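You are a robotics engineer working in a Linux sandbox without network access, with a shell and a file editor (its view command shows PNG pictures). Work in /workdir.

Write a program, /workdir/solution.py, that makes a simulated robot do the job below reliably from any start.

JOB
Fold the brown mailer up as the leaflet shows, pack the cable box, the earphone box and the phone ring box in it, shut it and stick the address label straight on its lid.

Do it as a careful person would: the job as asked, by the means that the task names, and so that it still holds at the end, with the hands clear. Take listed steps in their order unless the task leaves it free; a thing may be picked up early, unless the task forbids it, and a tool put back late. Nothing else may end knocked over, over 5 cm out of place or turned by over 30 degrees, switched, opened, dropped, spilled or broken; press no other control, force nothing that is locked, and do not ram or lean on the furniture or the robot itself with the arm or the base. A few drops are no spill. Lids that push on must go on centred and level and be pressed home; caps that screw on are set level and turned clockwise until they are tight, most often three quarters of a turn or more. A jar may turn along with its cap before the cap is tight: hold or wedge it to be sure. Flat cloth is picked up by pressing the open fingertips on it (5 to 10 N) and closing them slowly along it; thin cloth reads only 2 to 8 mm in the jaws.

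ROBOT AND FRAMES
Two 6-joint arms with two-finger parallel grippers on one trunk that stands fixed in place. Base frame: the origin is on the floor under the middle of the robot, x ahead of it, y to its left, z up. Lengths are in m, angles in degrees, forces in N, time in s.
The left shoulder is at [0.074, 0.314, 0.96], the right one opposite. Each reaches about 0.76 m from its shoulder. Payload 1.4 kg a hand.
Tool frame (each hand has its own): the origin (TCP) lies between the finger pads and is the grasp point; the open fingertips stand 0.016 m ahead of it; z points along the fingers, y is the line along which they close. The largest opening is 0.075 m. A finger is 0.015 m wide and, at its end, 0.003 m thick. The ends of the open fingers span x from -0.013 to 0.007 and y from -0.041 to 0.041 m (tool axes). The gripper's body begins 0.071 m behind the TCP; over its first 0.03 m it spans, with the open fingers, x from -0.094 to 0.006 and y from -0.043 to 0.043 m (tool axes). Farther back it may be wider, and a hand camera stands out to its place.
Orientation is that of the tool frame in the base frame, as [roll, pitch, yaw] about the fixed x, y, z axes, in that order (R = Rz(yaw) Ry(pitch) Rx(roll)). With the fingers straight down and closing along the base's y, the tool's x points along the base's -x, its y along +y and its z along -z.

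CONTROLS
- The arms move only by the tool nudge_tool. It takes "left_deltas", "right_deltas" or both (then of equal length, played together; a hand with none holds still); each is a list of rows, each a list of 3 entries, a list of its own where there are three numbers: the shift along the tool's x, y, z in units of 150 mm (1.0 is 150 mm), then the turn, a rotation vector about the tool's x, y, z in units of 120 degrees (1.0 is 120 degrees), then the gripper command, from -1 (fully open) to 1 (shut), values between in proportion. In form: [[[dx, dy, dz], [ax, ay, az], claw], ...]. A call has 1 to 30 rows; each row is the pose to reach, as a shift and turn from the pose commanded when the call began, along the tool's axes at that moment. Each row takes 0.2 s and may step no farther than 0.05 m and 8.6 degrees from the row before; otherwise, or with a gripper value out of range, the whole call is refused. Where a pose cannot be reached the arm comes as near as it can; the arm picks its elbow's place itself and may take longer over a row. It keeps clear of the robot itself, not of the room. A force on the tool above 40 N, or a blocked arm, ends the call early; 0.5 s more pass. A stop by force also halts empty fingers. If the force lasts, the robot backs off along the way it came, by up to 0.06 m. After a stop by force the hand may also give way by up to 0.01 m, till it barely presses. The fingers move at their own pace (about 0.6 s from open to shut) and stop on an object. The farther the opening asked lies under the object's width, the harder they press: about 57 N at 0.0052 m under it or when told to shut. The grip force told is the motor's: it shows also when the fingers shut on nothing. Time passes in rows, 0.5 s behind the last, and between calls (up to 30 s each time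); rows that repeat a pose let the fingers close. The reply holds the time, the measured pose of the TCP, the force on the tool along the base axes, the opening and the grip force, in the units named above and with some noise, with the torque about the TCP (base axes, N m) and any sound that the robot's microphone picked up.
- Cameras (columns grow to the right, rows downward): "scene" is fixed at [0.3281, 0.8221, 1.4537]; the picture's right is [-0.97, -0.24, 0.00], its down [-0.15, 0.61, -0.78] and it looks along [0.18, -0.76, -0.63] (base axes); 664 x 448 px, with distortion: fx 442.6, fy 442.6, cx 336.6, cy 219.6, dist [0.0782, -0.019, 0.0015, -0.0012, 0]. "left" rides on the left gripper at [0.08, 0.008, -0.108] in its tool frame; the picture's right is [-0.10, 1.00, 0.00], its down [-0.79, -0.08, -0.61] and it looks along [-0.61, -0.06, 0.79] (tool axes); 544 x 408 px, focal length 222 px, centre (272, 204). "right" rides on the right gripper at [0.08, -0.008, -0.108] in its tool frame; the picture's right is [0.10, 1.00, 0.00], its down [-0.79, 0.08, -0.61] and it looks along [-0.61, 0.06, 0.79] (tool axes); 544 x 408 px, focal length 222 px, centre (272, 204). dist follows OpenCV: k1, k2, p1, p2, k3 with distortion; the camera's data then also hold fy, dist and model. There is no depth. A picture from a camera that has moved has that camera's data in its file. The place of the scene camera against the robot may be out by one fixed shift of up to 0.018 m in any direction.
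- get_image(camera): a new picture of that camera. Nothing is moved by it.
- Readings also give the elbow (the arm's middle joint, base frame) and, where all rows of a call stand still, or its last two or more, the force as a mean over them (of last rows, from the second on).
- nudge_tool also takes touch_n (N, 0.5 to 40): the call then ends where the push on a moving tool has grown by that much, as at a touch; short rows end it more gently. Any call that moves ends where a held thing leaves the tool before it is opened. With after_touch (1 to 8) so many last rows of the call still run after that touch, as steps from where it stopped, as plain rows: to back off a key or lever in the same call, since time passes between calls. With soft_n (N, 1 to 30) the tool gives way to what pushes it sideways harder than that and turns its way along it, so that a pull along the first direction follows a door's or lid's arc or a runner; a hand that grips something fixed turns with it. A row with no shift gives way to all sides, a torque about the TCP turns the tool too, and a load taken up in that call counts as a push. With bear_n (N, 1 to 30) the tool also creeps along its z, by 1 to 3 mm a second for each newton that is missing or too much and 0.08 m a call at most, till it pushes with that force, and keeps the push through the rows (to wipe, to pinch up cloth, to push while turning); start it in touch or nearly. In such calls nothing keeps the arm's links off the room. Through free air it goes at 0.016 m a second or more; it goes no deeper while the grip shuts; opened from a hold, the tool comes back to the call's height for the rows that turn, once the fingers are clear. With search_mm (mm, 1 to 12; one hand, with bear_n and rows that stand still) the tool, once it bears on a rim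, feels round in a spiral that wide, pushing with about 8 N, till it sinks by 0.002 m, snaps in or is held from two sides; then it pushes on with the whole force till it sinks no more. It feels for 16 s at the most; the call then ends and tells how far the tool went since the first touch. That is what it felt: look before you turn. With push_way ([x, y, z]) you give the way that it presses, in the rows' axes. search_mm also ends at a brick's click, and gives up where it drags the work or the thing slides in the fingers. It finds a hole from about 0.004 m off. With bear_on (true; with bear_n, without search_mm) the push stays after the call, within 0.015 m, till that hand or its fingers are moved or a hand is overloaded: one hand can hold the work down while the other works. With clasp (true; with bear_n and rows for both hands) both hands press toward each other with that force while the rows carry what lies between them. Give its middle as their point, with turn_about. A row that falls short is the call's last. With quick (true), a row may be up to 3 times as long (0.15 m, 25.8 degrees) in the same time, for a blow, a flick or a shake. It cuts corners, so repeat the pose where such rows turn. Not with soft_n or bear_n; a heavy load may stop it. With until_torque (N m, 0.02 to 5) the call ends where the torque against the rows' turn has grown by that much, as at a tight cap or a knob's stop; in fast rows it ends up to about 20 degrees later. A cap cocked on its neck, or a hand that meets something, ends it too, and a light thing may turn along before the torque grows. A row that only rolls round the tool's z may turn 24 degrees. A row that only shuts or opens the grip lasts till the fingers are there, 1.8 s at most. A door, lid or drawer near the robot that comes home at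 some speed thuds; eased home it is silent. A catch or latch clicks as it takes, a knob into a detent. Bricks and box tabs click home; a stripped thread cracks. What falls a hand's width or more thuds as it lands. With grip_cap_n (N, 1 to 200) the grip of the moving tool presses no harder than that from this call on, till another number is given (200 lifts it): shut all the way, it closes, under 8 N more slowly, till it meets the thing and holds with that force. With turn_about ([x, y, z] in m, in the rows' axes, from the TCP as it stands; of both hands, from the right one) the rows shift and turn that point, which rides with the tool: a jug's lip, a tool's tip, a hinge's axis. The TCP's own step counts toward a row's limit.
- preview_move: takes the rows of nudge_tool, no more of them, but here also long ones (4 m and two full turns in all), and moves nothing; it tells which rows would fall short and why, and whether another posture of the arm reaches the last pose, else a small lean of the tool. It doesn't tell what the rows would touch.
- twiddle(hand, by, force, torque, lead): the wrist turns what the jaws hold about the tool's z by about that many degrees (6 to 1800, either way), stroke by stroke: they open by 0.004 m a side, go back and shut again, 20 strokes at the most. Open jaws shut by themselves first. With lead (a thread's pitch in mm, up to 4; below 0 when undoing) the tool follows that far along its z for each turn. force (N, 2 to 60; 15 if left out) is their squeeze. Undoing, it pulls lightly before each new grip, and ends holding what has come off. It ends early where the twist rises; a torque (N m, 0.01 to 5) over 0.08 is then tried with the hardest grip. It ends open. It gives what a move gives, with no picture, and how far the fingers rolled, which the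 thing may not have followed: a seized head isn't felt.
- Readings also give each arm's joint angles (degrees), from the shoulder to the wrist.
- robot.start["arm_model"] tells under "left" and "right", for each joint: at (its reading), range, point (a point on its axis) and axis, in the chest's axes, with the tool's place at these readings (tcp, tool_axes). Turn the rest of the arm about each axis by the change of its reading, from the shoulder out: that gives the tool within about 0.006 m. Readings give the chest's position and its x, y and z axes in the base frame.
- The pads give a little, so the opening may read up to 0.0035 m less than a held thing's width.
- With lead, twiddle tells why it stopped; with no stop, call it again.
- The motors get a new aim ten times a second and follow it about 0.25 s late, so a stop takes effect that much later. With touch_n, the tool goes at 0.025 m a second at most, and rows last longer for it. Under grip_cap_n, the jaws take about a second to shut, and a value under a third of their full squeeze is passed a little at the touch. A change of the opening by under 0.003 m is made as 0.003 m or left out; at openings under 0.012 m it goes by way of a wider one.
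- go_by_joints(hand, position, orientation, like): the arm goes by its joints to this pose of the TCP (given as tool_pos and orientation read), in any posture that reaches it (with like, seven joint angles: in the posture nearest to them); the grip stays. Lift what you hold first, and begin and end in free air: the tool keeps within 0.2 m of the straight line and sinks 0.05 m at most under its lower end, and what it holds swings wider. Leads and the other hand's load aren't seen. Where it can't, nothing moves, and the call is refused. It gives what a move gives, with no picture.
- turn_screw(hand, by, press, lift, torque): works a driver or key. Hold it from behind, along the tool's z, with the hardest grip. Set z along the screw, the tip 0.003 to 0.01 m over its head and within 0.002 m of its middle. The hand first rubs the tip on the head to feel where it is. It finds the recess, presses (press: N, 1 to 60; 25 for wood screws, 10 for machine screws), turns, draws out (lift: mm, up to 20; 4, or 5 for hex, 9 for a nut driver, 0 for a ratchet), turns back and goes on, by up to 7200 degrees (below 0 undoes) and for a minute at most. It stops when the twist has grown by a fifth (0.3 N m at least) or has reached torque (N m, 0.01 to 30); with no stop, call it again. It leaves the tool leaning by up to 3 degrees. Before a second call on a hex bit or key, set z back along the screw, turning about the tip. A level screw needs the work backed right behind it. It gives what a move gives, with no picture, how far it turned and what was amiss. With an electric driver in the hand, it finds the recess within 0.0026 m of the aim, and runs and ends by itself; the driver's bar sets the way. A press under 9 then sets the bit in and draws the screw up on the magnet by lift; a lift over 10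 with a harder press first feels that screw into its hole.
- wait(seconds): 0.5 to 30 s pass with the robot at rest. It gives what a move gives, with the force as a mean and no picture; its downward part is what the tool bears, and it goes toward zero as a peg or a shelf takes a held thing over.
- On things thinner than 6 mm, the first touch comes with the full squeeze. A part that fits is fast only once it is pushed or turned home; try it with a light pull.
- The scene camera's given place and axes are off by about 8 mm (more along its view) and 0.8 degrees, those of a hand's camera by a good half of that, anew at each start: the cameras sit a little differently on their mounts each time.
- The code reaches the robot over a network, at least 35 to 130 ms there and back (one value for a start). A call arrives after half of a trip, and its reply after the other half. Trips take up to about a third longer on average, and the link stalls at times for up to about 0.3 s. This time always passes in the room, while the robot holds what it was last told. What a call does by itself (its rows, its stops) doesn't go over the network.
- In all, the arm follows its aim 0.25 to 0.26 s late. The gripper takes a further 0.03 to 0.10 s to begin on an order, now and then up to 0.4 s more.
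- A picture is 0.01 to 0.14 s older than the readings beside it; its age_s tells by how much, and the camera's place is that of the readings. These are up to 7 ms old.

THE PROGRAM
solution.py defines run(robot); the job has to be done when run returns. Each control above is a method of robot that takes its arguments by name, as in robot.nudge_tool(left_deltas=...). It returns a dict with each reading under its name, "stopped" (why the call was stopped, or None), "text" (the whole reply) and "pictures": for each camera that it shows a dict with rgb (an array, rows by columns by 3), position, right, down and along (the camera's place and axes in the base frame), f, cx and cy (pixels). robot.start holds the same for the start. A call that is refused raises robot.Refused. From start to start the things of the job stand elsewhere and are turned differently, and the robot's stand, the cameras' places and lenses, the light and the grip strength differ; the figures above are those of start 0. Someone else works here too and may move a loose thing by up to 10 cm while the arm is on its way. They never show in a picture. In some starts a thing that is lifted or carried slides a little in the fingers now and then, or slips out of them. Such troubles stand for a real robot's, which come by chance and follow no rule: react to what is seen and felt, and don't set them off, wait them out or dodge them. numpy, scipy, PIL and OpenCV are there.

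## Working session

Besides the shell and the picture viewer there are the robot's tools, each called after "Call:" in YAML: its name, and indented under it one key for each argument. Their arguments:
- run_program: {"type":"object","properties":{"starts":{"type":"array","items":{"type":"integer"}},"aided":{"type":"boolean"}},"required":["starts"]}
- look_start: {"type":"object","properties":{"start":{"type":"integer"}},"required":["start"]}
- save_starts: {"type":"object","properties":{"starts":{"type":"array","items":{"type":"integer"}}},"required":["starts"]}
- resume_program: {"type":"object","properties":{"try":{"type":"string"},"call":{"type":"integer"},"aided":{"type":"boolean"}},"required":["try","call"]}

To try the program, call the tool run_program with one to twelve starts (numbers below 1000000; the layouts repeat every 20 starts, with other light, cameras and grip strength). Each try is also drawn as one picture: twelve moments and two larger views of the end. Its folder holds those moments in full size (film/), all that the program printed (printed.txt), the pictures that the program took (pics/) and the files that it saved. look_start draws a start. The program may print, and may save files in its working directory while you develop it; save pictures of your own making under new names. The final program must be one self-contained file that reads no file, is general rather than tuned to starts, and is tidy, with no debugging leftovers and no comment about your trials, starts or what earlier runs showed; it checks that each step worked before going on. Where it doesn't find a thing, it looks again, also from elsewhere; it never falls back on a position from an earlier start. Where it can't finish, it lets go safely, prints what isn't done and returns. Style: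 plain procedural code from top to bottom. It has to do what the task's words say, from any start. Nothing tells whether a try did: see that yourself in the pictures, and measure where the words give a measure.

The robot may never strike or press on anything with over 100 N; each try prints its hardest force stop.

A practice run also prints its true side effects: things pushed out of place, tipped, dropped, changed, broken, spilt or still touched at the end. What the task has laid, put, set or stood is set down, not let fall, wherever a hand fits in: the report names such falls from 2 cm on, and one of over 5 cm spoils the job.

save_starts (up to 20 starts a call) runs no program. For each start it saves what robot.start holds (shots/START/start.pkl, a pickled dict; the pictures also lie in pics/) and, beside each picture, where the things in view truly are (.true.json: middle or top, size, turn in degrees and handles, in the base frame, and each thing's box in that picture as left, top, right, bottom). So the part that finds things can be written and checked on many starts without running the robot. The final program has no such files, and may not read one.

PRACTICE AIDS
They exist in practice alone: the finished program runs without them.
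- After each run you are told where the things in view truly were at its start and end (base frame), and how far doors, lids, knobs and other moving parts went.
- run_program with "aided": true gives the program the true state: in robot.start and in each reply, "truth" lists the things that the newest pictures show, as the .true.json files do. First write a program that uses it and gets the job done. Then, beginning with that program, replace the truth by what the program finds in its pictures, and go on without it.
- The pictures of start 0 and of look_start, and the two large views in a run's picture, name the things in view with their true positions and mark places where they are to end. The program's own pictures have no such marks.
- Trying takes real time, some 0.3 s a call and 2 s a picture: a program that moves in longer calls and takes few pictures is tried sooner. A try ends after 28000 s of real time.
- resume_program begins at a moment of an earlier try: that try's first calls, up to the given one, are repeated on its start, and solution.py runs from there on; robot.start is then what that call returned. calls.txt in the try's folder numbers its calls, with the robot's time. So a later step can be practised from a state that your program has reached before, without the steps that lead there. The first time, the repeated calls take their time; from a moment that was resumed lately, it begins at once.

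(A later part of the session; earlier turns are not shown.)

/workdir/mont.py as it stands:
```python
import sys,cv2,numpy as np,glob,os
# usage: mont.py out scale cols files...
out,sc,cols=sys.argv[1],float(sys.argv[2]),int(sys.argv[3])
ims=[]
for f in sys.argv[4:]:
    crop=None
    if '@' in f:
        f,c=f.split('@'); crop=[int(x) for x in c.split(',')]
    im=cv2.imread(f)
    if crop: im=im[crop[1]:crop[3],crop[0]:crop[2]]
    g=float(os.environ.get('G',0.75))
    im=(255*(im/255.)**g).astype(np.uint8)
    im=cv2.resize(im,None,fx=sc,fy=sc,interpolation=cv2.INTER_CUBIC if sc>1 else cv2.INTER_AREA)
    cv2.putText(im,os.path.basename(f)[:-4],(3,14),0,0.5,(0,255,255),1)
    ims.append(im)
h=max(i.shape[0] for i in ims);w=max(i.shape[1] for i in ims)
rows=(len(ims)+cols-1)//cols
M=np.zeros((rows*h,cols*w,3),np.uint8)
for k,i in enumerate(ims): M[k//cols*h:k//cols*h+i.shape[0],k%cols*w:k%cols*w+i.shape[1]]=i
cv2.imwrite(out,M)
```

View /workdir/v/a.png

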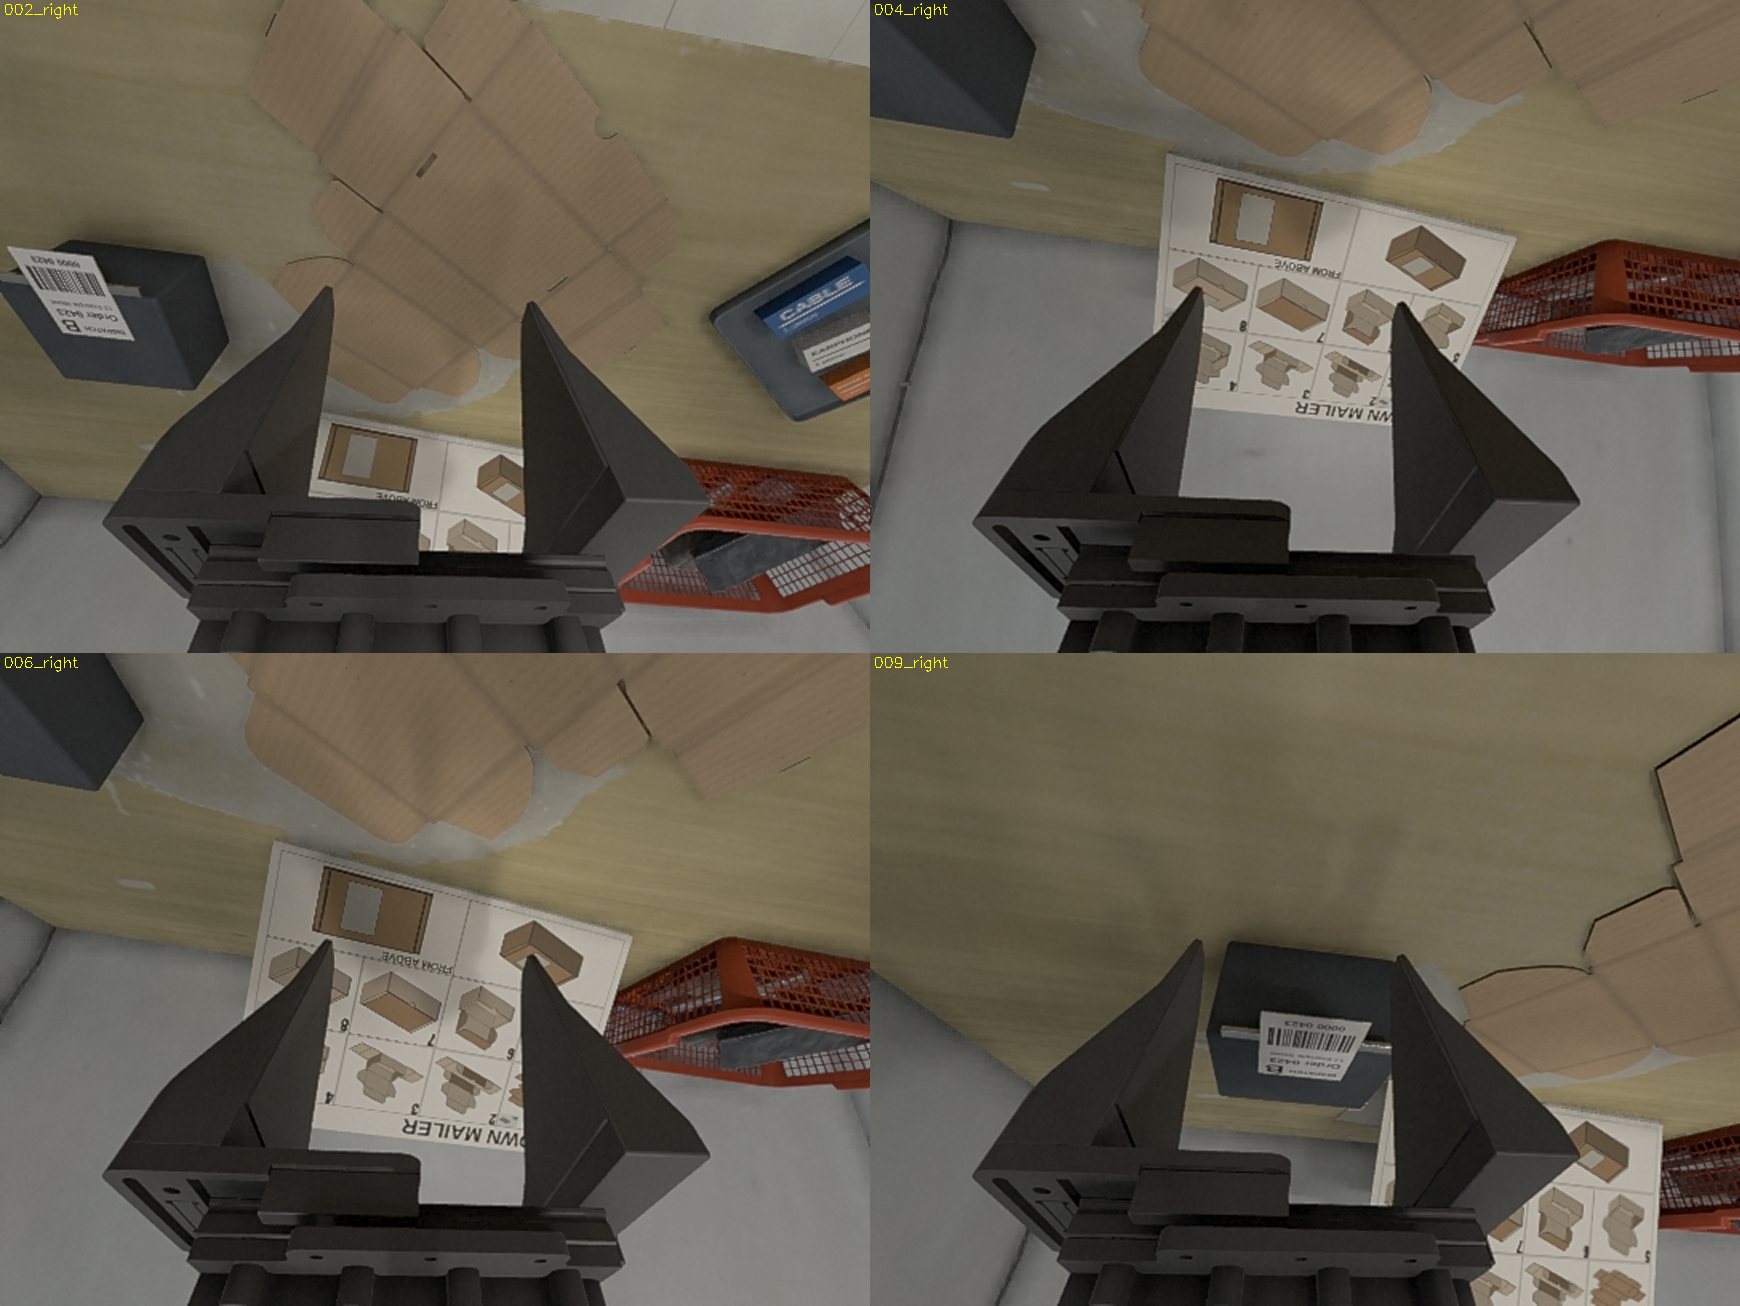

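```bash
cd /workdir; cat > kin.py <<'E'
import numpy as np
from scipy.spatial.transform import Rotation as Rot
def rpy(o): return Rot.from_euler('xyz',o,degrees=True).as_matrix()
def rot(axis,deg):
    a=np.array(axis,float); a/=np.linalg.norm(a); t=np.radians(deg)
    K=np.array([[0,-a[2],a[1]],[a[2],0,-a[0]],[-a[1],a[0],0]])
    return np.eye(3)+np.sin(t)*K+(1-np.cos(t))*K@K
J=[0,1,3,4,5,6]
class Arm:
    def __init__(s,start,h):
        m=start['arm_model'][h]; c=np.array(start['chest position'])
        s.at=np.array(m['at'])[J]; s.rng=np.array(m['range'])[J]
        s.pt=np.array(m['point'])[J]+c; s.ax=np.array(m['axis'])[J]; s.ax/=np.linalg.norm(s.ax,axis=1)[:,None]
        s.tcp=np.array(m['tcp'])+c; U,_,V=np.linalg.svd(np.array(m['tool_axes']).T); s.R=U@V
    def fk(s,q,full=False):
        R=np.eye(3);t=np.zeros(3);P=[];A=[]
        for i in range(6):
            P.append(R@s.pt[i]+t);A.append(R@s.ax[i])
            r=rot(s.ax[i],q[i]-s.at[i]); t=R@(s.pt[i]-r@s.pt[i])+t; R=R@r
        p=R@s.tcp+t
        if full: return p,R@s.R,np.array(P),np.array(A)
        return p,R@s.R
    def ik(s,p,R,q0=None,it=60,margin=0):
        q=np.array(s.at if q0 is None else q0,float)
        for k in range(it):
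            pp,RR,P,A=s.fk(q,True)
            e=np.r_[p-pp,0.2*Rot.from_matrix(R@RR.T).as_rotvec()]
            if np.linalg.norm(e)<1e-4: break
            Jm=np.vstack([np.cross(A,pp-P).T,0.2*A.T])
            dq=np.degrees(np.linalg.solve(Jm.T@Jm+1e-5*np.eye(6),Jm.T@e))
            dq*=min(1,15/max(abs(dq)))
            q=np.clip(q+dq,s.rng[:,0]+margin,s.rng[:,1]-margin)
        return q,np.linalg.norm(e)
    def slack(s,q): return np.minimum(q-s.rng[:,0],s.rng[:,1]-q)
E
cat > t1.py <<'E'
import pickle,numpy as np
from kin import *
np.set_printoptions(precision=4,suppress=True,linewidth=200)
s=pickle.load(open('shots/0/start.pkl','rb'))
a=Arm(s,'right')
for q,p,o in [([33.1, 45.6, 47.6, 86.4, 89.9, 33.2],[0.3998, -0.0494, 0.9504],[179.7, 0.3, 179.9]),([-10.4, 42.0, 163.2, -89.5, 79.7, -4.5],[0.4011, -0.3356, 0.7657],[179.0, 64.7, 180.0]),([35.3, 26.8, 86.4, 28.2, 113.9, 26.7],[0.4993, -0.0494, 0.9467],[-179.9, 44.4, -179.9])]:
    pp,R=a.fk(q); print(pp-p,Rot.from_matrix(R@rpy(o).T).as_rotvec(degrees=True))
for h in('left','right'):
  for i in (0,5):
    a=Arm(pickle.load(open(f'shots/{i}/start.pkl','rb')),h)
    p,R,P,A=a.fk([0,0,90,0,90,0],True); print(h,p,'\n',R,'\n',P,'\n',A)
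E
python3 t1.py
```

```text
[-0.0001  0.     -0.0001] [ 0.0026  0.0165 -0.0058]
[ 0.0001 -0.0003  0.0004] [-0.0505 -0.0429 -0.0887]
[-0.0003 -0.0001  0.    ] [-0.0756 -0.0004  0.0268]
left [0.5652 0.3    1.2398] 
 [[-0.      0.0001  1.    ]
 [-0.0001  1.     -0.0001]
 [-1.     -0.0001 -0.    ]] 
 [[0.0599 0.3    0.919 ]
 [0.0799 0.3    0.9599]
 [0.0799 0.3    1.2239]
 [0.3249 0.3    1.2839]
 [0.3989 0.3    1.3233]
 [0.4342 0.2999 1.2839]] 
 [[ 0.      0.     -1.    ]
 [ 0.      1.      0.    ]
 [ 0.      1.     -0.    ]
 [ 0.      1.     -0.    ]
 [-0.      0.      1.    ]
 [-1.      0.0001  0.    ]]
left [0.5654 0.3    1.2398] 
 [[ 0.      0.0001  1.    ]
 [ 0.0001  1.     -0.0001]
 [-1.      0.0001  0.    ]] 
 [[0.0601 0.3    0.9189]
 [0.0801 0.3    0.9598]
 [0.0801 0.3    1.2238]
 [0.3251 0.2999 1.2838]
 [0.3991 0.3    1.3234]
 [0.4344 0.2999 1.2838]] 
 [[ 0.      0.     -1.    ]
 [ 0.      1.      0.    ]
 [ 0.      1.     -0.    ]
 [ 0.      1.     -0.    ]
 [ 0.     -0.      1.    ]
 [-1.      0.0001 -0.    ]]
right [ 0.5652 -0.3     1.2398] 
 [[ 0.      0.0002  1.    ]
 [-0.      1.     -0.0002]
 [-1.     -0.      0.    ]] 
 [[ 0.0599 -0.3     0.919 ]
 [ 0.0799 -0.2999  0.9599]
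 [ 0.0799 -0.3     1.2239]
 [ 0.3249 -0.3     1.2839]
 [ 0.3989 -0.3     1.3234]
 [ 0.4342 -0.3001  1.2839]] 
 [[ 0.      0.      1.    ]
 [ 0.0001  1.      0.    ]
 [ 0.0001  1.      0.    ]
 [ 0.0001  1.      0.    ]
 [-0.      0.     -1.    ]
 [ 1.     -0.0002  0.0001]]
right [ 0.5653 -0.3     1.2397] 
 [[-0.0001  0.0001  1.    ]
 [ 0.      1.     -0.0001]
 [-1.      0.     -0.0001]] 
 [[ 0.0601 -0.3     0.9189]
 [ 0.0801 -0.3     0.9598]
 [ 0.0801 -0.3     1.2238]
 [ 0.3251 -0.2999  1.2837]
 [ 0.3991 -0.3     1.3233]
 [ 0.4344 -0.3     1.2837]] 
 [[ 0.      0.      1.    ]
 [ 0.      1.      0.    ]
 [ 0.      1.     -0.    ]
 [ 0.      1.      0.    ]
 [-0.0002  0.     -1.    ]
 [ 1.     -0.0001 -0.0001]]
```

```bash
cd /workdir; cat >> kin.py <<'E'

LO=np.array([-148,-88,2,-88,2,-118.]);HI=np.array([173,118,175,88,178,118.])
def aik(h,p,R):
    """analytic IK, elbow up, wrist not flipped. returns q or None"""
    sg=1 if h=='right' else -1
    W=np.array(p)-0.044*R[:,0]-0.1663*R[:,2]-np.array([0.06,-0.3*sg,0.96])
    a=np.arctan2(W[1],W[0]); u=np.array([np.cos(a),np.sin(a),0]); n=np.array([-u[1],u[0],0]); z=R[:,2]
    d=z-n*(z@n)
    d/=np.linalg.norm(d)+1e-12
    a5=np.cross(d,n)
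    w=W-0.074*d; r,hh=w@u-0.02,w[2]
    L1,L2=0.264,np.hypot(0.245,0.06); D=np.hypot(r,hh)
    if D>=L1+L2: return None
    q2=np.pi/2-np.arctan2(hh,r)-np.arccos(np.clip((L1*L1+D*D-L2*L2)/(2*L1*D),-1,1))
    e=np.array([r-L1*np.sin(q2),hh-L1*np.cos(q2)])
    f=-np.arctan2(e[1],e[0])+np.arctan2(0.06,0.245)   # pitch down of forearm
    q3=f-q2+np.pi/2
    q4=np.arctan2(-d[2],d@u)-f
    q4=(q4+np.pi)%(2*np.pi)-np.pi
    q5=np.pi/2-sg*np.arcsin(np.clip(z@n,-1,1))
    x0=-a5; y0=np.cross(z,x0)
    q6=sg*np.arctan2(R[:,0]@y0,R[:,0]@x0)
    return np.degrees([sg*a,q2,q3,q4,q5,q6])
def slack(h,p,R):
    q=aik(h,p,R)
    return -99 if q is None else np.minimum(q-LO,HI-q).min()
E
cat > t1.py <<'E'
import pickle,numpy as np
from kin import *
np.set_printoptions(precision=2,suppress=True,linewidth=200)
s=pickle.load(open('shots/0/start.pkl','rb'))
for h in('left','right'):
  a=Arm(s,h)
  for k in range(4):
    q=np.random.uniform([-40,0,40,-60,30,-100],[40,60,120,60,150,100])
    print(q,aik(h,*a.fk(q))-q)
E
python3 t1.py
```

```text
[ -6.28   6.87  81.8  -49.81  93.66  12.18] [ 0.   -0.02  0.06 -0.04 -0.    0.  ]
[ 12.51  57.9   55.77 -34.04  93.99  84.72] [ 0.01 -0.    0.05 -0.04  0.    0.  ]
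[ -1.04  26.96  99.44  -1.45 116.24 -98.57] [ 0.   -0.01  0.04 -0.03 -0.    0.01]
[-28.82  24.55  47.73  42.97 131.05 -35.43] [-0.01 -0.04  0.08 -0.04 -0.01  0.  ]
[ 11.05  39.38  41.4  -40.43  46.5    8.88] [-0.   -0.06  0.16 -0.09  0.01 -0.  ]
[ 28.77  33.    76.55 -39.88 145.79  61.47] [ 0.   -0.02  0.04 -0.04  0.01 -0.01]
[ 38.29  20.82 104.74 -11.13  47.97 -13.36] [ 0.   -0.02  0.07 -0.06  0.01  0.01]
[ 38.29  32.33  43.6  -19.52  73.03 -11.93] [ 0.   -0.05  0.13 -0.08  0.01 -0.01]
```

```bash
cd /workdir; cat > dev.py <<'E'
import numpy as np, pickle, os
from kin import *
np.set_printoptions(precision=4,suppress=True,linewidth=200)
class S: robot=None; cmd={}; grip={}; last=None; truth={}; shots=[]
H=('left','right')
def note(r):
    if 'left_tool_pos' in r: S.last=r
    for t in r.get('truth',[]): S.truth[t['name']]=dict(t,t=S.last['clock'])
def meas(h): return np.array(S.last[h+'_tool_pos']),rpy(S.last[h+'_orientation'])
def init(robot):
    S.robot=robot; note(robot.start)
    for h in H: S.cmd[h]=meas(h); S.grip[h]=1-2*S.last[h+'_gripper_width']/0.075; S.grip[h]=float(np.clip(S.grip[h],-1,1))
def dense(p0,R0,g0,wps,step,ang):
    out=[]
    for w in wps:
        p,R=np.array(w[0],float),w[1]; g=w[2] if len(w)>2 else g0
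        rv=Rot.from_matrix(R0.T@R).as_rotvec(degrees=True)
        n=int(max(1,np.ceil(np.linalg.norm(p-p0)/step-1e-6),np.ceil(np.linalg.norm(rv)/ang-1e-6)))
        for k in range(1,n+1): out.append((p0+(p-p0)*k/n,R0@Rot.from_rotvec(rv*k/n,degrees=True).as_matrix(),g))
        p0,R0,g0=p,R,g
    return out
def move(left=None,right=None,step=0.03,ang=7,**kw):
    P={h:dense(*S.cmd[h],S.grip[h],w,step,ang) for h,w in(('left',left),('right',right)) if w}
    n=max(len(v) for v in P.values())
    for h in P:
        P[h]+= [P[h][-1]]*(n-len(P[h]))
        sl=min(slack(h,p,R) for p,R,g in P[h])
        if sl<0.5: print('!! slack',h,sl,aik(h,*P[h][-1][:2]))
    i=0
    while i<n:
        j=min(n,i+30)
        for h in P:
            for k in range(i,j):
                if np.linalg.norm(Rot.from_matrix(S.cmd[h][1].T@P[h][k][1]).as_rotvec(degrees=True))>115: j=k;break
        a={}
        for h in P:
            p0,R0=S.cmd[h]
            a[h+'_deltas']=[[(R0.T@(p-p0)/0.15).tolist(),(Rot.from_matrix(R0.T@R).as_rotvec(degrees=True)/120).tolist(),float(g)] for p,R,g in P[h][i:j]]
        r=S.robot.nudge_tool(**a,**kw); note(r)
        for h in P: S.cmd[h]=P[h][j-1][:2]; S.grip[h]=P[h][j-1][2]
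        extra=[k for k in r if not k.startswith(('left_','right_','chest')) and k not in('stopped','text','clock','truth','pictures') and 'allow' not in k]
        if extra: print('   extra:',{k:r[k] for k in extra})
        if r['stopped'] or 'out of reach' in r['text']:
            print('STOPPED',r['stopped'])
            for h in P: S.cmd[h]=meas(h)
            return r
        i=j
    return r
def snap(*cams,tag=''):
    for c in cams:
        r=S.robot.get_image(camera=c); note(r)
        S.shots.append(dict(cam=c,tag=tag,pic=r['pictures'][c],read={k:v for k,v in S.last.items() if k not in('pictures','truth','text')},truth=dict(S.truth),cmd=dict(S.cmd)))
    return r['pictures'][c]
def dump(): pickle.dump(S.shots,open('shots.pkl','wb'))
DOWN=rpy([180,0,180])
def ori(yaw=0,pitch=0,lean=0):
    """yaw: heading of tool -x; pitch>0: fingers point forward along heading; lean about heading"""
    return rot([0,0,1],yaw)@rot([1,0,0],lean)@rot([0,1,0],-pitch)@DOWN
def angles():
    return ' '.join('%s=%.0f'%(''.join(w[0] for w in n.split()[2:]) if n!='brown mailer lid' else 'lid',t['now'])+('' if t['t']==S.last['clock'] else '?') for n,t in sorted(S.truth.items()) if 'now' in t and 'brown' in n)
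def st(h):
    p,R=meas(h); c=S.cmd[h]
    return '%s p%s e%s er%s F%s w%.4f'%(h[0],p,np.round((p-c[0])*1000,1),np.round(Rot.from_matrix(R@c[1].T).as_rotvec(degrees=True),1),S.last[h+'_ft_force'],S.last[h+'_gripper_width'])
E
cat > solution.py <<'E'
import sys; sys.path.insert(0,'/workdir')
from dev import *
def run(robot):
    init(robot)
    c=np.array(S.truth['brown mailer']['centre'])
    for h,sg in(('right',1),('left',-1)):
        for d,yaw,pit,lean in [((0.08,0,0.2),0,5,0),((0.1,0,0.15),30,0,0),((0.0,0,0.15),60,0,0),((0.0,-0.1,0.1),90,0,0),((0.0,-0.1,0.1),90,30,0),((0.0,0.1,0.1),90,0,0),((0.0,0.1,0.1),45,20,0),((0.0,0.0,0.1),0,20,0),((0.0,0.0,0.1),0,0,30),((0.1,0.0,0.1),-30,0,0),((0.1,0.0,0.05),45,-20,0),((0,0.0,0.05),45,0,0),((0.05,0.0,0.15),45,-15,0)]:
            p=c+np.array(d)*[1,sg,1]; R=ori(yaw*sg,pit,lean*sg)
            if slack(h,p,R)<3: print('skip',d,yaw,pit,aik(h,p,R)); continue
            move(**{h:[(p,R)]}); print(st(h)); snap(h)
        move(**{h:[((0.3,-0.35*sg,0.97),DOWN)]})
    snap('scene')
    # look at the left gripper with the right camera
    move(right=[((0.35,-0.05,0.9),ori(90,50))])
    for yaw,g in((0,-1),(-45,-1),(-90,-1),(-90,1),(0,1)):
        move(left=[((0.35,0.10,0.84),ori(yaw),g)]); snap('right',tag='grip')
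    dump()
E
```

```text
(no output)
```

Call:
run_program:
  starts: [7]
  aided: true

```text
start 7: the program ran to its end; ended at 64 s after 50 calls; force stops 0; side effects: none; picture: runs/003_start7/film.png
truly, at the start (base frame, m): brown mailer middle [0.306, 0.012, 0.751], turned -93.0 degrees; cable box middle [0.475, 0.304, 0.762], turned -140.0 degrees; brown mailer inside top [0.31, 0.011, 0.753], turned -93.0 degrees; earphone box middle [0.428, 0.366, 0.762], turned -148.0 degrees; phone ring box middle [0.381, 0.428, 0.762], turned -137.0 degrees; address label middle [0.411, -0.315, 0.825], turned -90.0 degrees; brown mailer right front ear middle [0.223, -0.092, 0.751], turned to -0.0 degrees (shut 90.0, open 0.0); brown mailer front wall middle [0.226, 0.015, 0.751], turned to 0.0 degrees (shut 90.0, open 0.0); brown mailer right outer wall middle [0.301, -0.106, 0.751], turned to -0.0 degrees (shut 90.0, open 0.0); brown mailer right wall top middle [0.3, -0.138, 0.751], turned to -0.0 degrees (shut 90.0, open 0.0); brown mailer right back ear middle [0.381, -0.099, 0.751], turned to 0.0 degrees (shut 90.0, open 0.0); brown mailer back wall middle [0.387, 0.008, 0.751], turned to -0.0 degrees (shut 90.0, open 0.0); brown mailer right inner wall middle [0.298, -0.17, 0.751], turned to -0.0 degrees (shut 90.0, open 0.0); brown mailer left front ear middle [0.232, 0.122, 0.751], turned to -0.0 degrees (shut 90.0, open 0.0); brown mailer left outer wall middle [0.312, 0.129, 0.751], turned to -0.0 degrees (shut 90.0, open 0.0); brown mailer left back ear middle [0.39, 0.115, 0.751], turned to 0.0 degrees (shut 90.0, open 0.0)
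truly, at the end (base frame, m): brown mailer middle [0.306, 0.012, 0.751], turned -93.0 degrees; cable box middle [0.475, 0.304, 0.762], turned -140.0 degrees; brown mailer inside top [0.31, 0.011, 0.753], turned -93.0 degrees; earphone box middle [0.428, 0.366, 0.762], turned -148.0 degrees; phone ring box middle [0.381, 0.428, 0.762], turned -137.0 degrees; address label middle [0.411, -0.315, 0.825], turned -90.0 degrees; brown mailer left back ear middle [0.39, 0.115, 0.751], turned to 0.0 degrees (shut 90.0, open 0.0); brown mailer left outer wall middle [0.312, 0.129, 0.751], turned to -0.0 degrees (shut 90.0, open 0.0); brown mailer left wall top middle [0.313, 0.161, 0.751], turned to -0.0 degrees (shut 90.0, open 0.0); brown mailer back wall middle [0.387, 0.008, 0.751], turned to -0.0 degrees (shut 90.0, open 0.0); brown mailer left inner wall middle [0.314, 0.193, 0.751], turned to -0.0 degrees (shut 90.0, open 0.0); brown mailer left front ear middle [0.232, 0.122, 0.751], turned to -0.0 degrees (shut 90.0, open 0.0); brown mailer left lid wing middle [0.47, 0.102, 0.751], turned to 0.0 degrees (shut 90.0, open 0.0); brown mailer right back ear middle [0.381, -0.099, 0.751], turned to 0.0 degrees (shut 90.0, open 0.0); brown mailer right outer wall middle [0.301, -0.106, 0.751], turned to -0.0 degrees (shut 90.0, open 0.0); brown mailer front wall middle [0.226, 0.015, 0.751], turned to 0.0 degrees (shut 90.0, open 0.0)
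truly, parts that move: brown mailer right front ear turns from 90 (shut) to 0 (open) degrees: -0 at the start, -0 to -0 on the way, -0 at the end; brown mailer front wall turns from 90 (shut) to 0 (open) degrees: 0 at the start, 0 to 0 on the way, 0 at the end; brown mailer right outer wall turns from 90 (shut) to 0 (open) degrees: -0 at the start, -0 to -0 on the way, -0 at the end; brown mailer right wall top turns from 90 (shut) to 0 (open) degrees: -0 at the start, -0 to -0 on the way, -0 at the end; brown mailer right back ear turns from 90 (shut) to 0 (open) degrees: 0 at the start, 0 to 0 on the way, 0 at the end; brown mailer back wall turns from 90 (shut) to 0 (open) degrees: -0 at the start, -0 to -0 on the way, -0 at the end; brown mailer right inner wall turns from 90 (shut) to 0 (open) degrees: -0 at the start, -0 to -0 on the way, -0 at the end; brown mailer left front ear turns from 90 (shut) to 0 (open) degrees: -0 at the start, -0 to -0 on the way, -0 at the end
skip (0.08, 0, 0.2) 0 5 [41.2843 51.0043 37.0657 88.1686 93.2966 41.176 ]
skip (0.1, 0, 0.15) 30 0 None
r p[0.306  0.01   0.9025] e[ 0.  -2.   1.5] er[-0.3  0.2 -0.4] F[-0.8, -1.6, -0.6] w0.0750
r p[ 0.3063 -0.0879  0.8491] e[ 0.3  0.1 -1.9] er[-0.1  0.1 -0.4] F[-1.0, 1.5, -0.5] w0.0750
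r p[ 0.3055 -0.088   0.8496] e[-0.5  0.  -1.4] er[-0.5  0.3 -0.3] F[0.9, 1.6, 0.2] w0.0750
skip (0.0, 0.1, 0.1) 90 0 [ 61.6543  71.5728  21.2527  87.1745  90.     -28.3457]
r p[0.3041 0.1111 0.8534] e[-1.9 -0.9  2.4] er[ 0.2 -0.1  0.2] F[-0.9, -1.7, -0.2] w0.0750
r p[0.3066 0.0141 0.8497] e[ 0.6  2.1 -1.3] er[0.1 0.2 0.1] F[0.5, 0.4, -0.2] w0.0750
r p[0.305  0.0118 0.8534] e[-1.  -0.2  2.4] er[-0.3 -0.2 -0. ] F[-0.7, -0.2, -0.5] w0.0750
r p[0.4041 0.0138 0.8536] e[-1.9  1.8  2.6] er[ 0.3 -0.2  0.4] F[-2.4, -2.3, -0.9] w0.0750
skip (0.1, 0.0, 0.05) 45 -20 None
r p[0.3065 0.0105 0.7986] e[ 0.5 -1.5 -2.4] er[-0.4  0.5 -0.4] F[1.1, 0.9, -0.1] w0.0750
skip (0.05, 0.0, 0.15) 45 -15 None
l p[0.3858 0.0131 0.9542] e[-0.2  1.1  3.2] er[-0.1  0.1 -0.1] F[-2.9, 3.4, -0.9] w0.0750
skip (0.1, 0, 0.15) 30 0 [38.906  58.5079 35.3474 86.1447 90.      8.906 ]
l p[0.3063 0.0146 0.8993] e[ 0.3  2.6 -1.7] er[0.5 0.4 0.5] F[-0.8, 2.2, -0.2] w0.0750
l p[0.3044 0.1108 0.849 ] e[-1.6 -1.2 -2. ] er[0.2 0.1 0.2] F[0.7, -1.6, 0.2] w0.0750
l p[0.3054 0.1115 0.8497] e[-0.6 -0.5 -1.3] er[0.2 0.3 0.2] F[1.7, -1.2, -0.7] w0.0750
l p[ 0.3069 -0.0875  0.8546] e[0.9 0.5 3.6] er[-0.6  0.  -0. ] F[-2.3, 3.8, -0.8] w0.0750
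l p[ 0.3036 -0.0879  0.8483] e[-2.4  0.1 -2.7] er[ 0.5  0.2 -0.2] F[0.4, -1.1, 0.2] w0.0750
l p[0.3061 0.0105 0.8495] e[ 0.1 -1.5 -1.5] er[-0.1  0.1 -0.6] F[0.5, -1.6, 0.1] w0.0750
l p[0.3068 0.0117 0.8539] e[ 0.8 -0.3  2.9] er[ 0.  -0.3  0.2] F[0.4, 0.5, 0.7] w0.0750
l p[0.4045 0.0112 0.853 ] e[-1.5 -0.8  2. ] er[-0.1 -0.2 -0.3] F[-2.1, 1.9, -1.3] w0.0750
skip (0.1, 0.0, 0.05) 45 -20 None
l p[0.3057 0.014  0.799 ] e[-0.3  2.  -2. ] er[0.4 0.3 0.1] F[1.1, -1.4, -0.6] w0.0750
skip (0.05, 0.0, 0.15) 45 -15 None
```

```bash
cd /workdir; P=runs/003_start7/pics; ls $P/*.png | wc -l; F=$(ls $P/*.png | tail -5); python3 mont.py v/a.png 1.2 3 $F $(ls $P/*.png | sed -n 4p)
```

```text
27
```

View /workdir/v/a.png

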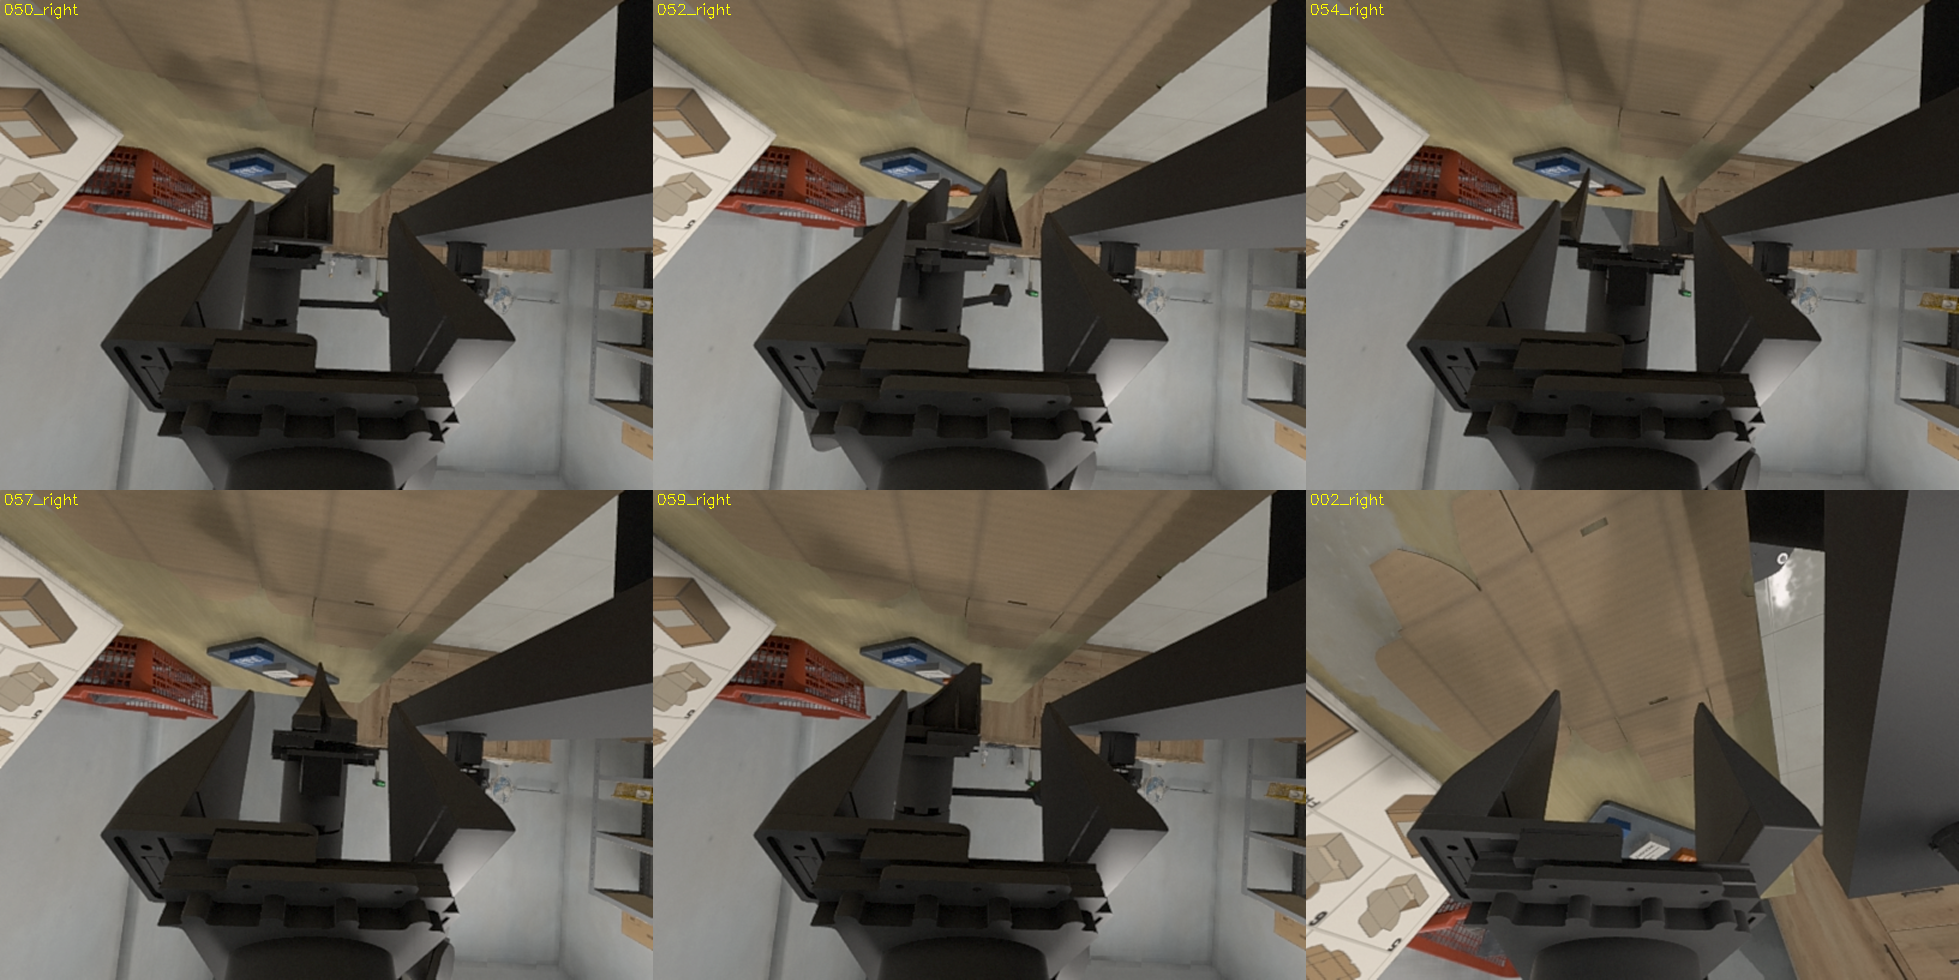

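```bash
cd /workdir; cat > rect.py <<'E'
import pickle,numpy as np,cv2
from kin import *
np.set_printoptions(precision=4,suppress=True,linewidth=200)
def camR(pic):
    U,_,V=np.linalg.svd(np.array([pic['right'],pic['down'],pic['along']]).T); return U@V
def proj(pic,P,pos=None,R=None):
    pos=pic['position'] if pos is None else pos; R=camR(pic) if R is None else R
    c=(P-pos)@R; z=np.maximum(c[...,2],1e-3); x=c[...,0]/z; y=c[...,1]/z
    if 'dist' in pic:
        k1,k2,p1,p2,k3=pic['dist']; r=x*x+y*y; f=1+k1*r+k2*r*r+k3*r**3
        x,y=x*f+2*p1*x*y+p2*(r+2*x*x),y*f+p1*(r+2*y*y)+2*p2*x*y
    return np.stack([pic['f']*x+pic['cx']-0.5,pic.get('fy',pic['f'])*y+pic['cy']-0.5],-1)
def mframe(t):
    return np.array(t['centre'][:2]+[0.75]),rot([0,0,1],t['yaw'])
def rectify(pic,c,Rm,pos=None,R=None,res=0.001,ext=(-0.24,0.24,-0.14,0.29),z=0.003):
    X,Y=np.meshgrid(np.arange(ext[0],ext[1],res),np.arange(ext[3],ext[2],-res))
    P=np.stack([X,Y,np.full_like(X,z)],-1)@Rm.T+c
    uv=proj(pic,P,pos,R).astype(np.float32)
    return cv2.remap(pic['rgb'],uv[...,0],uv[...,1],cv2.INTER_CUBIC)
if __name__=='__main__':
    sh=pickle.load(open('runs/003_start7/shots.pkl','rb'))
    ims=[]
    for s in sh[:20]:
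        c,Rm=mframe(s['truth']['brown mailer'])
        im=rectify(s['pic'],c,Rm)[...,::-1].copy()
        im=(255*(im/255.)**0.7).astype(np.uint8)
        cv2.rectangle(im,(240-88,290-52),(240+88,290+52),(0,255,0),1)
        ims.append(im)
    ims=[ims[i] for i in (0,1,3,5,7,8,9,10,13,14,16,18)]
    cv2.imwrite('v/a.png',np.vstack([np.hstack(ims[i*4:i*4+4]) for i in range(3)]))
E
python3 rect.py
```

```text
(no output)
```

View /workdir/v/a.png

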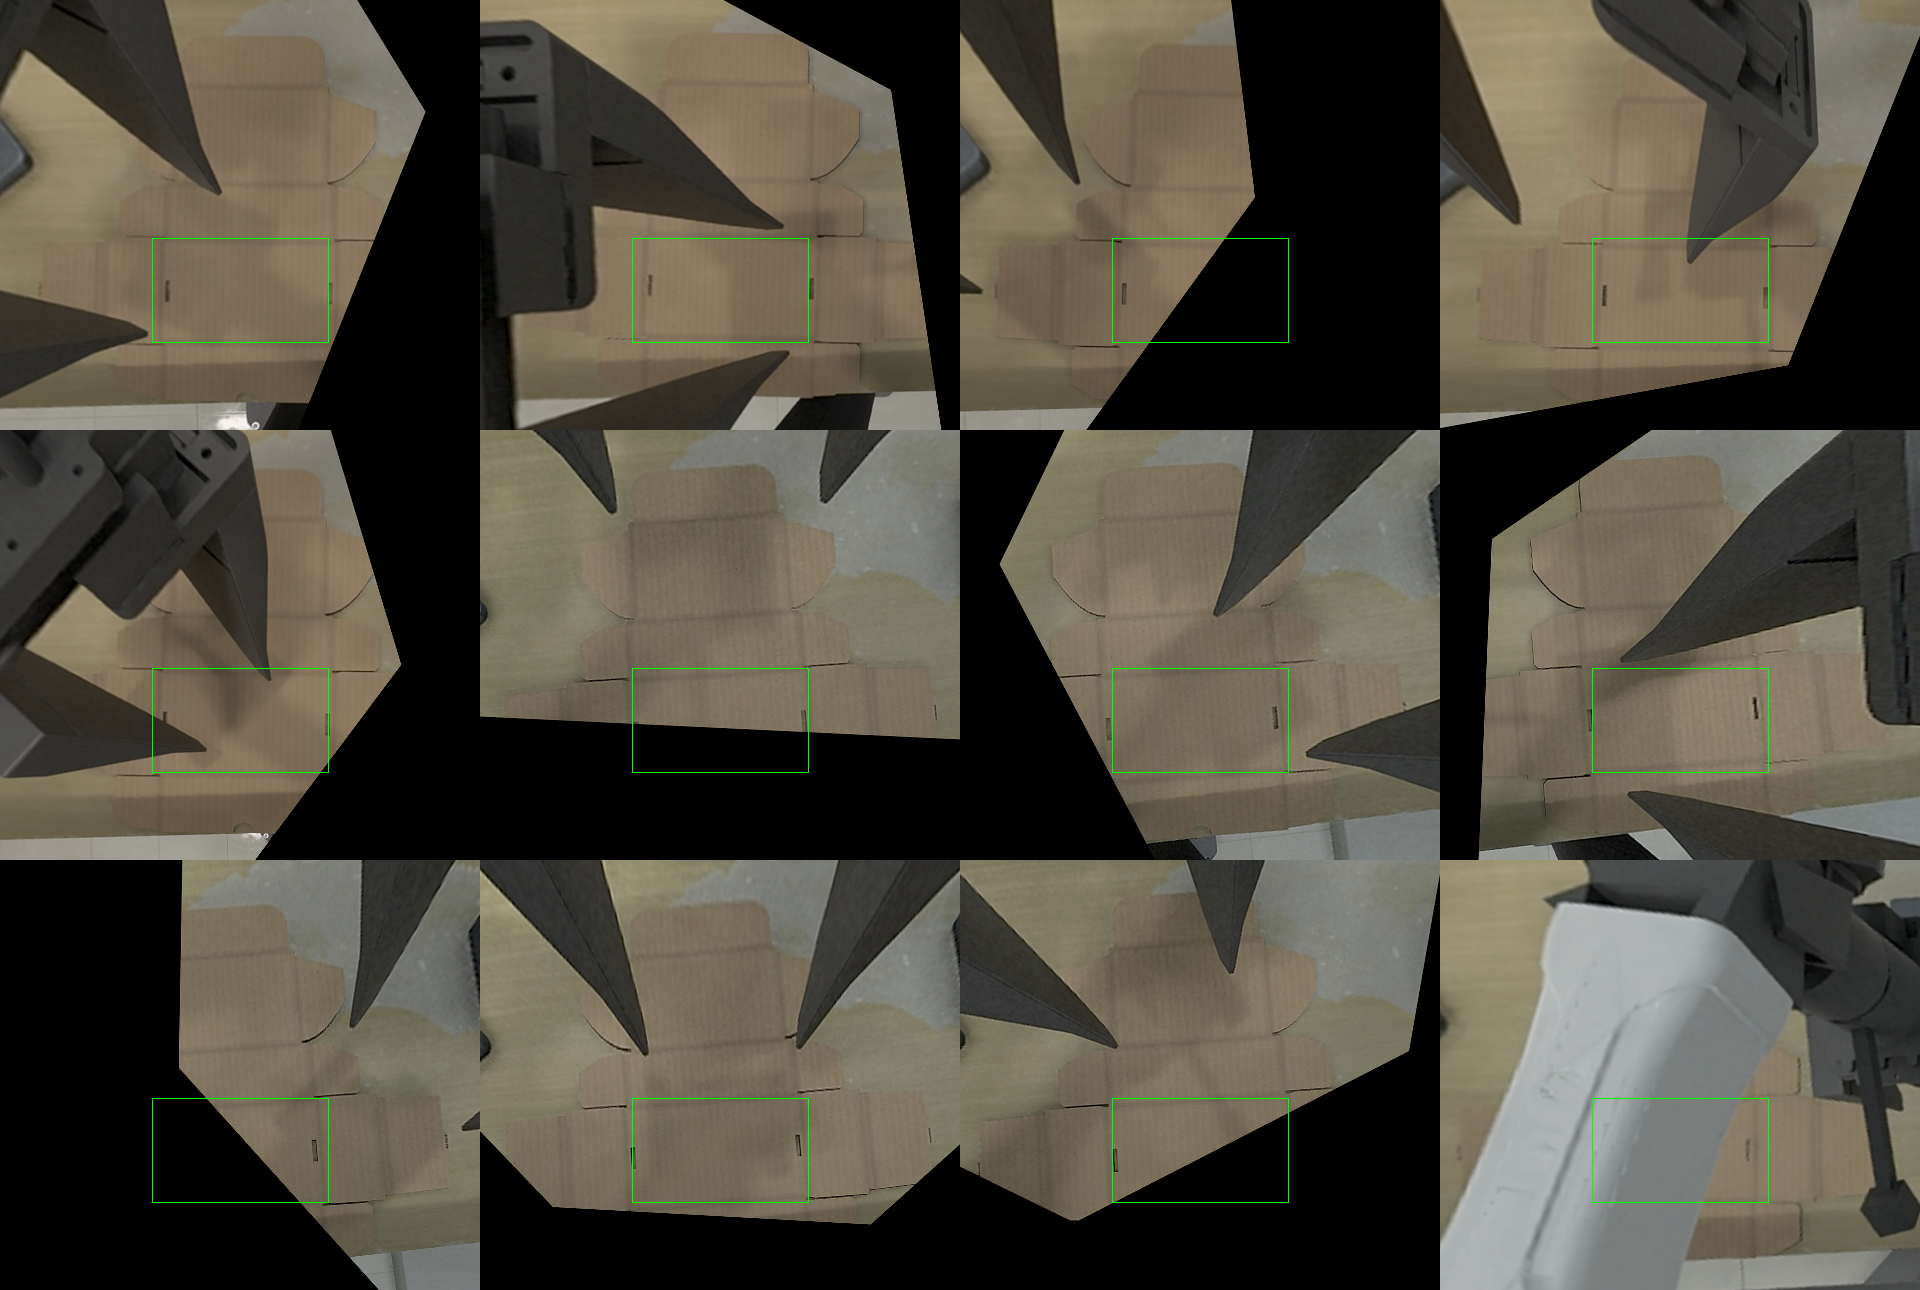

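```bash
cd /workdir; cat > fit0.py <<'E'
from rect import *
from scipy.optimize import least_squares
from scipy.ndimage import gaussian_filter1d, map_coordinates
L=[]
for s in(1,-1):
    L+=[((s*.0883,-.048),(s*.0883,-.015)),((s*.0883,.015),(s*.0883,.048)),((s*.14975,-.045),(s*.14975,.045)),((s*.085,.058),(s*.085,.105)),((s*.085,-.058),(s*.085,-.105)),((s*.0768,.115),(s*.0768,.2)),((-.075,s*.0515),(0,s*.0515)),((0,s*.0515),(.075,s*.0515)),((0,.1093),(s*.07,.1093)),((0,.209),(s*.07,.209))]
def fit(s,it=(0.018,0.01,0.006,0.004,0.004)):
    pic=s['pic']; c,Rm=mframe(s['truth']['brown mailer'])
    g=np.log(pic['rgb'].astype(float).mean(2)+5); rgb=pic['rgb'].astype(float)
    red=cv2.GaussianBlur((rgb[...,0]-rgb[...,2])/(rgb.sum(2)+5),(0,0),1.5)
    R0=camR(pic);p0=pic['position']; x=np.zeros(6)
    def pose(x): return p0+x[:3],Rot.from_rotvec(x[3:]).as_matrix()@R0
    for rng in it:
        obs=[]
        for a,b in L:
            a=np.r_[a,.003];b=np.r_[b,.003];d=b-a;l=np.linalg.norm(d);d/=l;n=np.array([-d[1],d[0],0])
            k=max(1,int(l/0.016))
            for j in range(k):
                u=(j+np.linspace(0,1,12))*l/k; v=np.arange(-rng-.006,rng+.006,.0004)
                P=a+u[:,None,None]*d+v[None,:,None]*n
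                uv=proj(pic,P@Rm.T+c,*pose(x))
                if uv.min()<2 or uv[...,0].max()>g.shape[1]-3 or uv[...,1].max()>g.shape[0]-3: continue
                if map_coordinates(red,[uv[...,1],uv[...,0]],order=1)[:,15:-15].mean(0).min()<0.06: continue
                pr=map_coordinates(g,[uv[...,1],uv[...,0]],order=1).mean(0)
                r=gaussian_filter1d(pr,10)-gaussian_filter1d(pr,5); i=15+np.argmax(r[15:-15])
                if r[i]<0.006: continue
                P0=a+u.mean()*d; q=proj(pic,(P0+v[i]*n)@Rm.T+c,*pose(x))
                obs.append((P0@Rm.T+c,Rm@n,q))
        if len(obs)<12: return None
        P0,N,Q=map(np.array,zip(*obs))
        def res(x):
            p,R=pose(x); ray=np.c_[(Q+0.5-[pic['cx'],pic['cy']])/pic['f'],np.ones(len(Q))]@R.T
            X=p+ray*((P0[:,2]-p[2])/ray[:,2])[:,None]
            return ((X-P0)*N).sum(1)*1000
        x=least_squares(lambda x:np.r_[res(x),x[:3]/0.02,x[3:]/0.08],x,loss='cauchy',f_scale=rng*150).x
    return pose(x),x,len(obs),np.median(abs(res(x)))
if __name__=='__main__':
    sh=pickle.load(open('runs/003_start7/shots.pkl','rb'))
    acc=[]
    for i,s in enumerate(sh[:18]):
        f=fit(s)
        if f is None: print(i,None); continue
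        h=s['cam']; (p,R),x,n,e=f
        tcp=np.array(s['read'][h+'_tool_pos']); dR=Rot.from_rotvec(x[3:]).as_matrix()
        print(i,h,n,'%.2f'%e,np.round(x[:3]*1000,1),np.round(np.degrees(x[3:]),1),'tcp',np.round((p+dR@(tcp-s['pic']['position'])-tcp)*1000,1))
        if e<0.4 and n>25:
            c,Rm=mframe(s['truth']['brown mailer'])
            im=rectify(s['pic'],c,Rm,p,R,res=0.00033,ext=(-.231,.231,-.132,.275)).astype(np.float32)
            b=cv2.GaussianBlur(im,(0,0),5); ok=(b[...,0]-b[...,2])/(b.sum(2)+5)>0.03
            ok=cv2.erode(ok.astype(np.uint8),np.ones((9,9)))>0
            im/=np.median(im[ok]); im[~ok]=np.nan; acc+= [im.astype(np.float16),im[:,::-1].astype(np.float16)]
    M=np.stack([np.nanmedian(np.array([a[...,k] for a in acc]).astype(np.float32),0) for k in range(3)],-1); np.save('tex.npy',M)
E
python3 fit0.py 2>&1 | grep -v Warn; python3 -c "
import numpy as np,cv2
M=np.nan_to_num(np.load('/workdir/tex.npy'))
q=(M[...,0]-M[...,1])/(M.sum(2)+.01)
im=np.clip((M-0.4)*220,0,255).astype(np.uint8)[...,::-1].copy()
h,w=im.shape[:2]
im[:,:w//2]=np.clip(q[:,:w//2,None]*3000,0,255)
for x in range(-22,23,2):
  u=int(round((x/100+.231)/.00033)); cv2.line(im,(u,0),(u,8),(0,0,255)); cv2.putText(im,str(x),(u-8,22),0,.4,(0,0,255))
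cv2.imwrite('/workdir/v/a.png',im)"
```

```text
0 right 54 0.35 [0.2 5.5 0.5] [ 0.4 -0.7  1. ] tcp [0.4 6.8 1.5]
1 right 60 0.39 [-1.8  7.7  1.9] [ 0.3 -0.9  1.3] tcp [-1.9  8.   2.2]
2 right 62 0.35 [-0.3  4.9  6.4] [-0.3 -1.4  1.2] tcp [-1.5  4.5  5.5]
3 right 31 0.35 [ 2.9  9.9 -6.9] [-1.2 -1.9  0.6] tcp [ 4.4  9.3 -6.1]
4 right 55 0.35 [-0.8  2.9  0.6] [ 0.  -1.   1.4] tcp [0.2 5.7 2.6]
5 right 48 0.34 [ 0.2  0.6 -0.3] [ 0.4 -1.9  0.9] tcp [2.2 2.4 2.9]
6 right 44 0.37 [-2.7 -8.1  2.1] [ 2.5 -1.7  1.7] tcp [ 1.3 -1.3  3.1]
7 right 44 0.32 [ 2.9  4.2 -0. ] [ 0.1 -0.6  1. ] tcp [3.  5.4 0.7]
8 left 46 0.38 [ -4.8 -12.4  -8.6] [ 2.1 -2.4 -3.5] tcp [ -1.3 -14.1  -5.2]
9 left 51 0.25 [ 1.1 -6.4 -6.8] [-0.4 -1.6 -3.8] tcp [-0.8 -9.3 -5.4]
10 left 58 0.37 [ 1.4 -8.8 -3.2] [-0.3 -1.3 -4.2] tcp [-2.  -8.6 -3.1]
11 left 63 0.37 [ 3.1 -8.9  0.7] [ 0.1 -3.2 -3.7] tcp [-1.7 -8.1 -0.2]
12 left 25 0.09 [ -2.  -23.3  -7.1] [ 3.  -1.5 -3.6] tcp [ -4.  -16.9 -11.5]
13 left 32 0.29 [  0.8 -10.3 -11.6] [ 1.1 -2.8 -3.3] tcp [ -0.7 -13.   -9.8]
14 left 55 0.36 [-1.7  2.9 -7.7] [ 0.4 -2.1 -4.3] tcp [-0.1 -5.  -3.8]
15 left 48 0.36 [-2.6 -6.8 -6.4] [ 1.5 -3.5 -3. ] tcp [-0.4 -8.9 -3. ]
16 left 44 0.38 [-6.6 -7.1 -9.2] [ 1.6 -2.  -3.8] tcp [-0.9 -9.2 -5.7]
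17 left 47 0.30 [ 0.8 -2.8 -7.7] [-0.4 -1.4 -3.7] tcp [-0.6 -6.7 -6. ]
```

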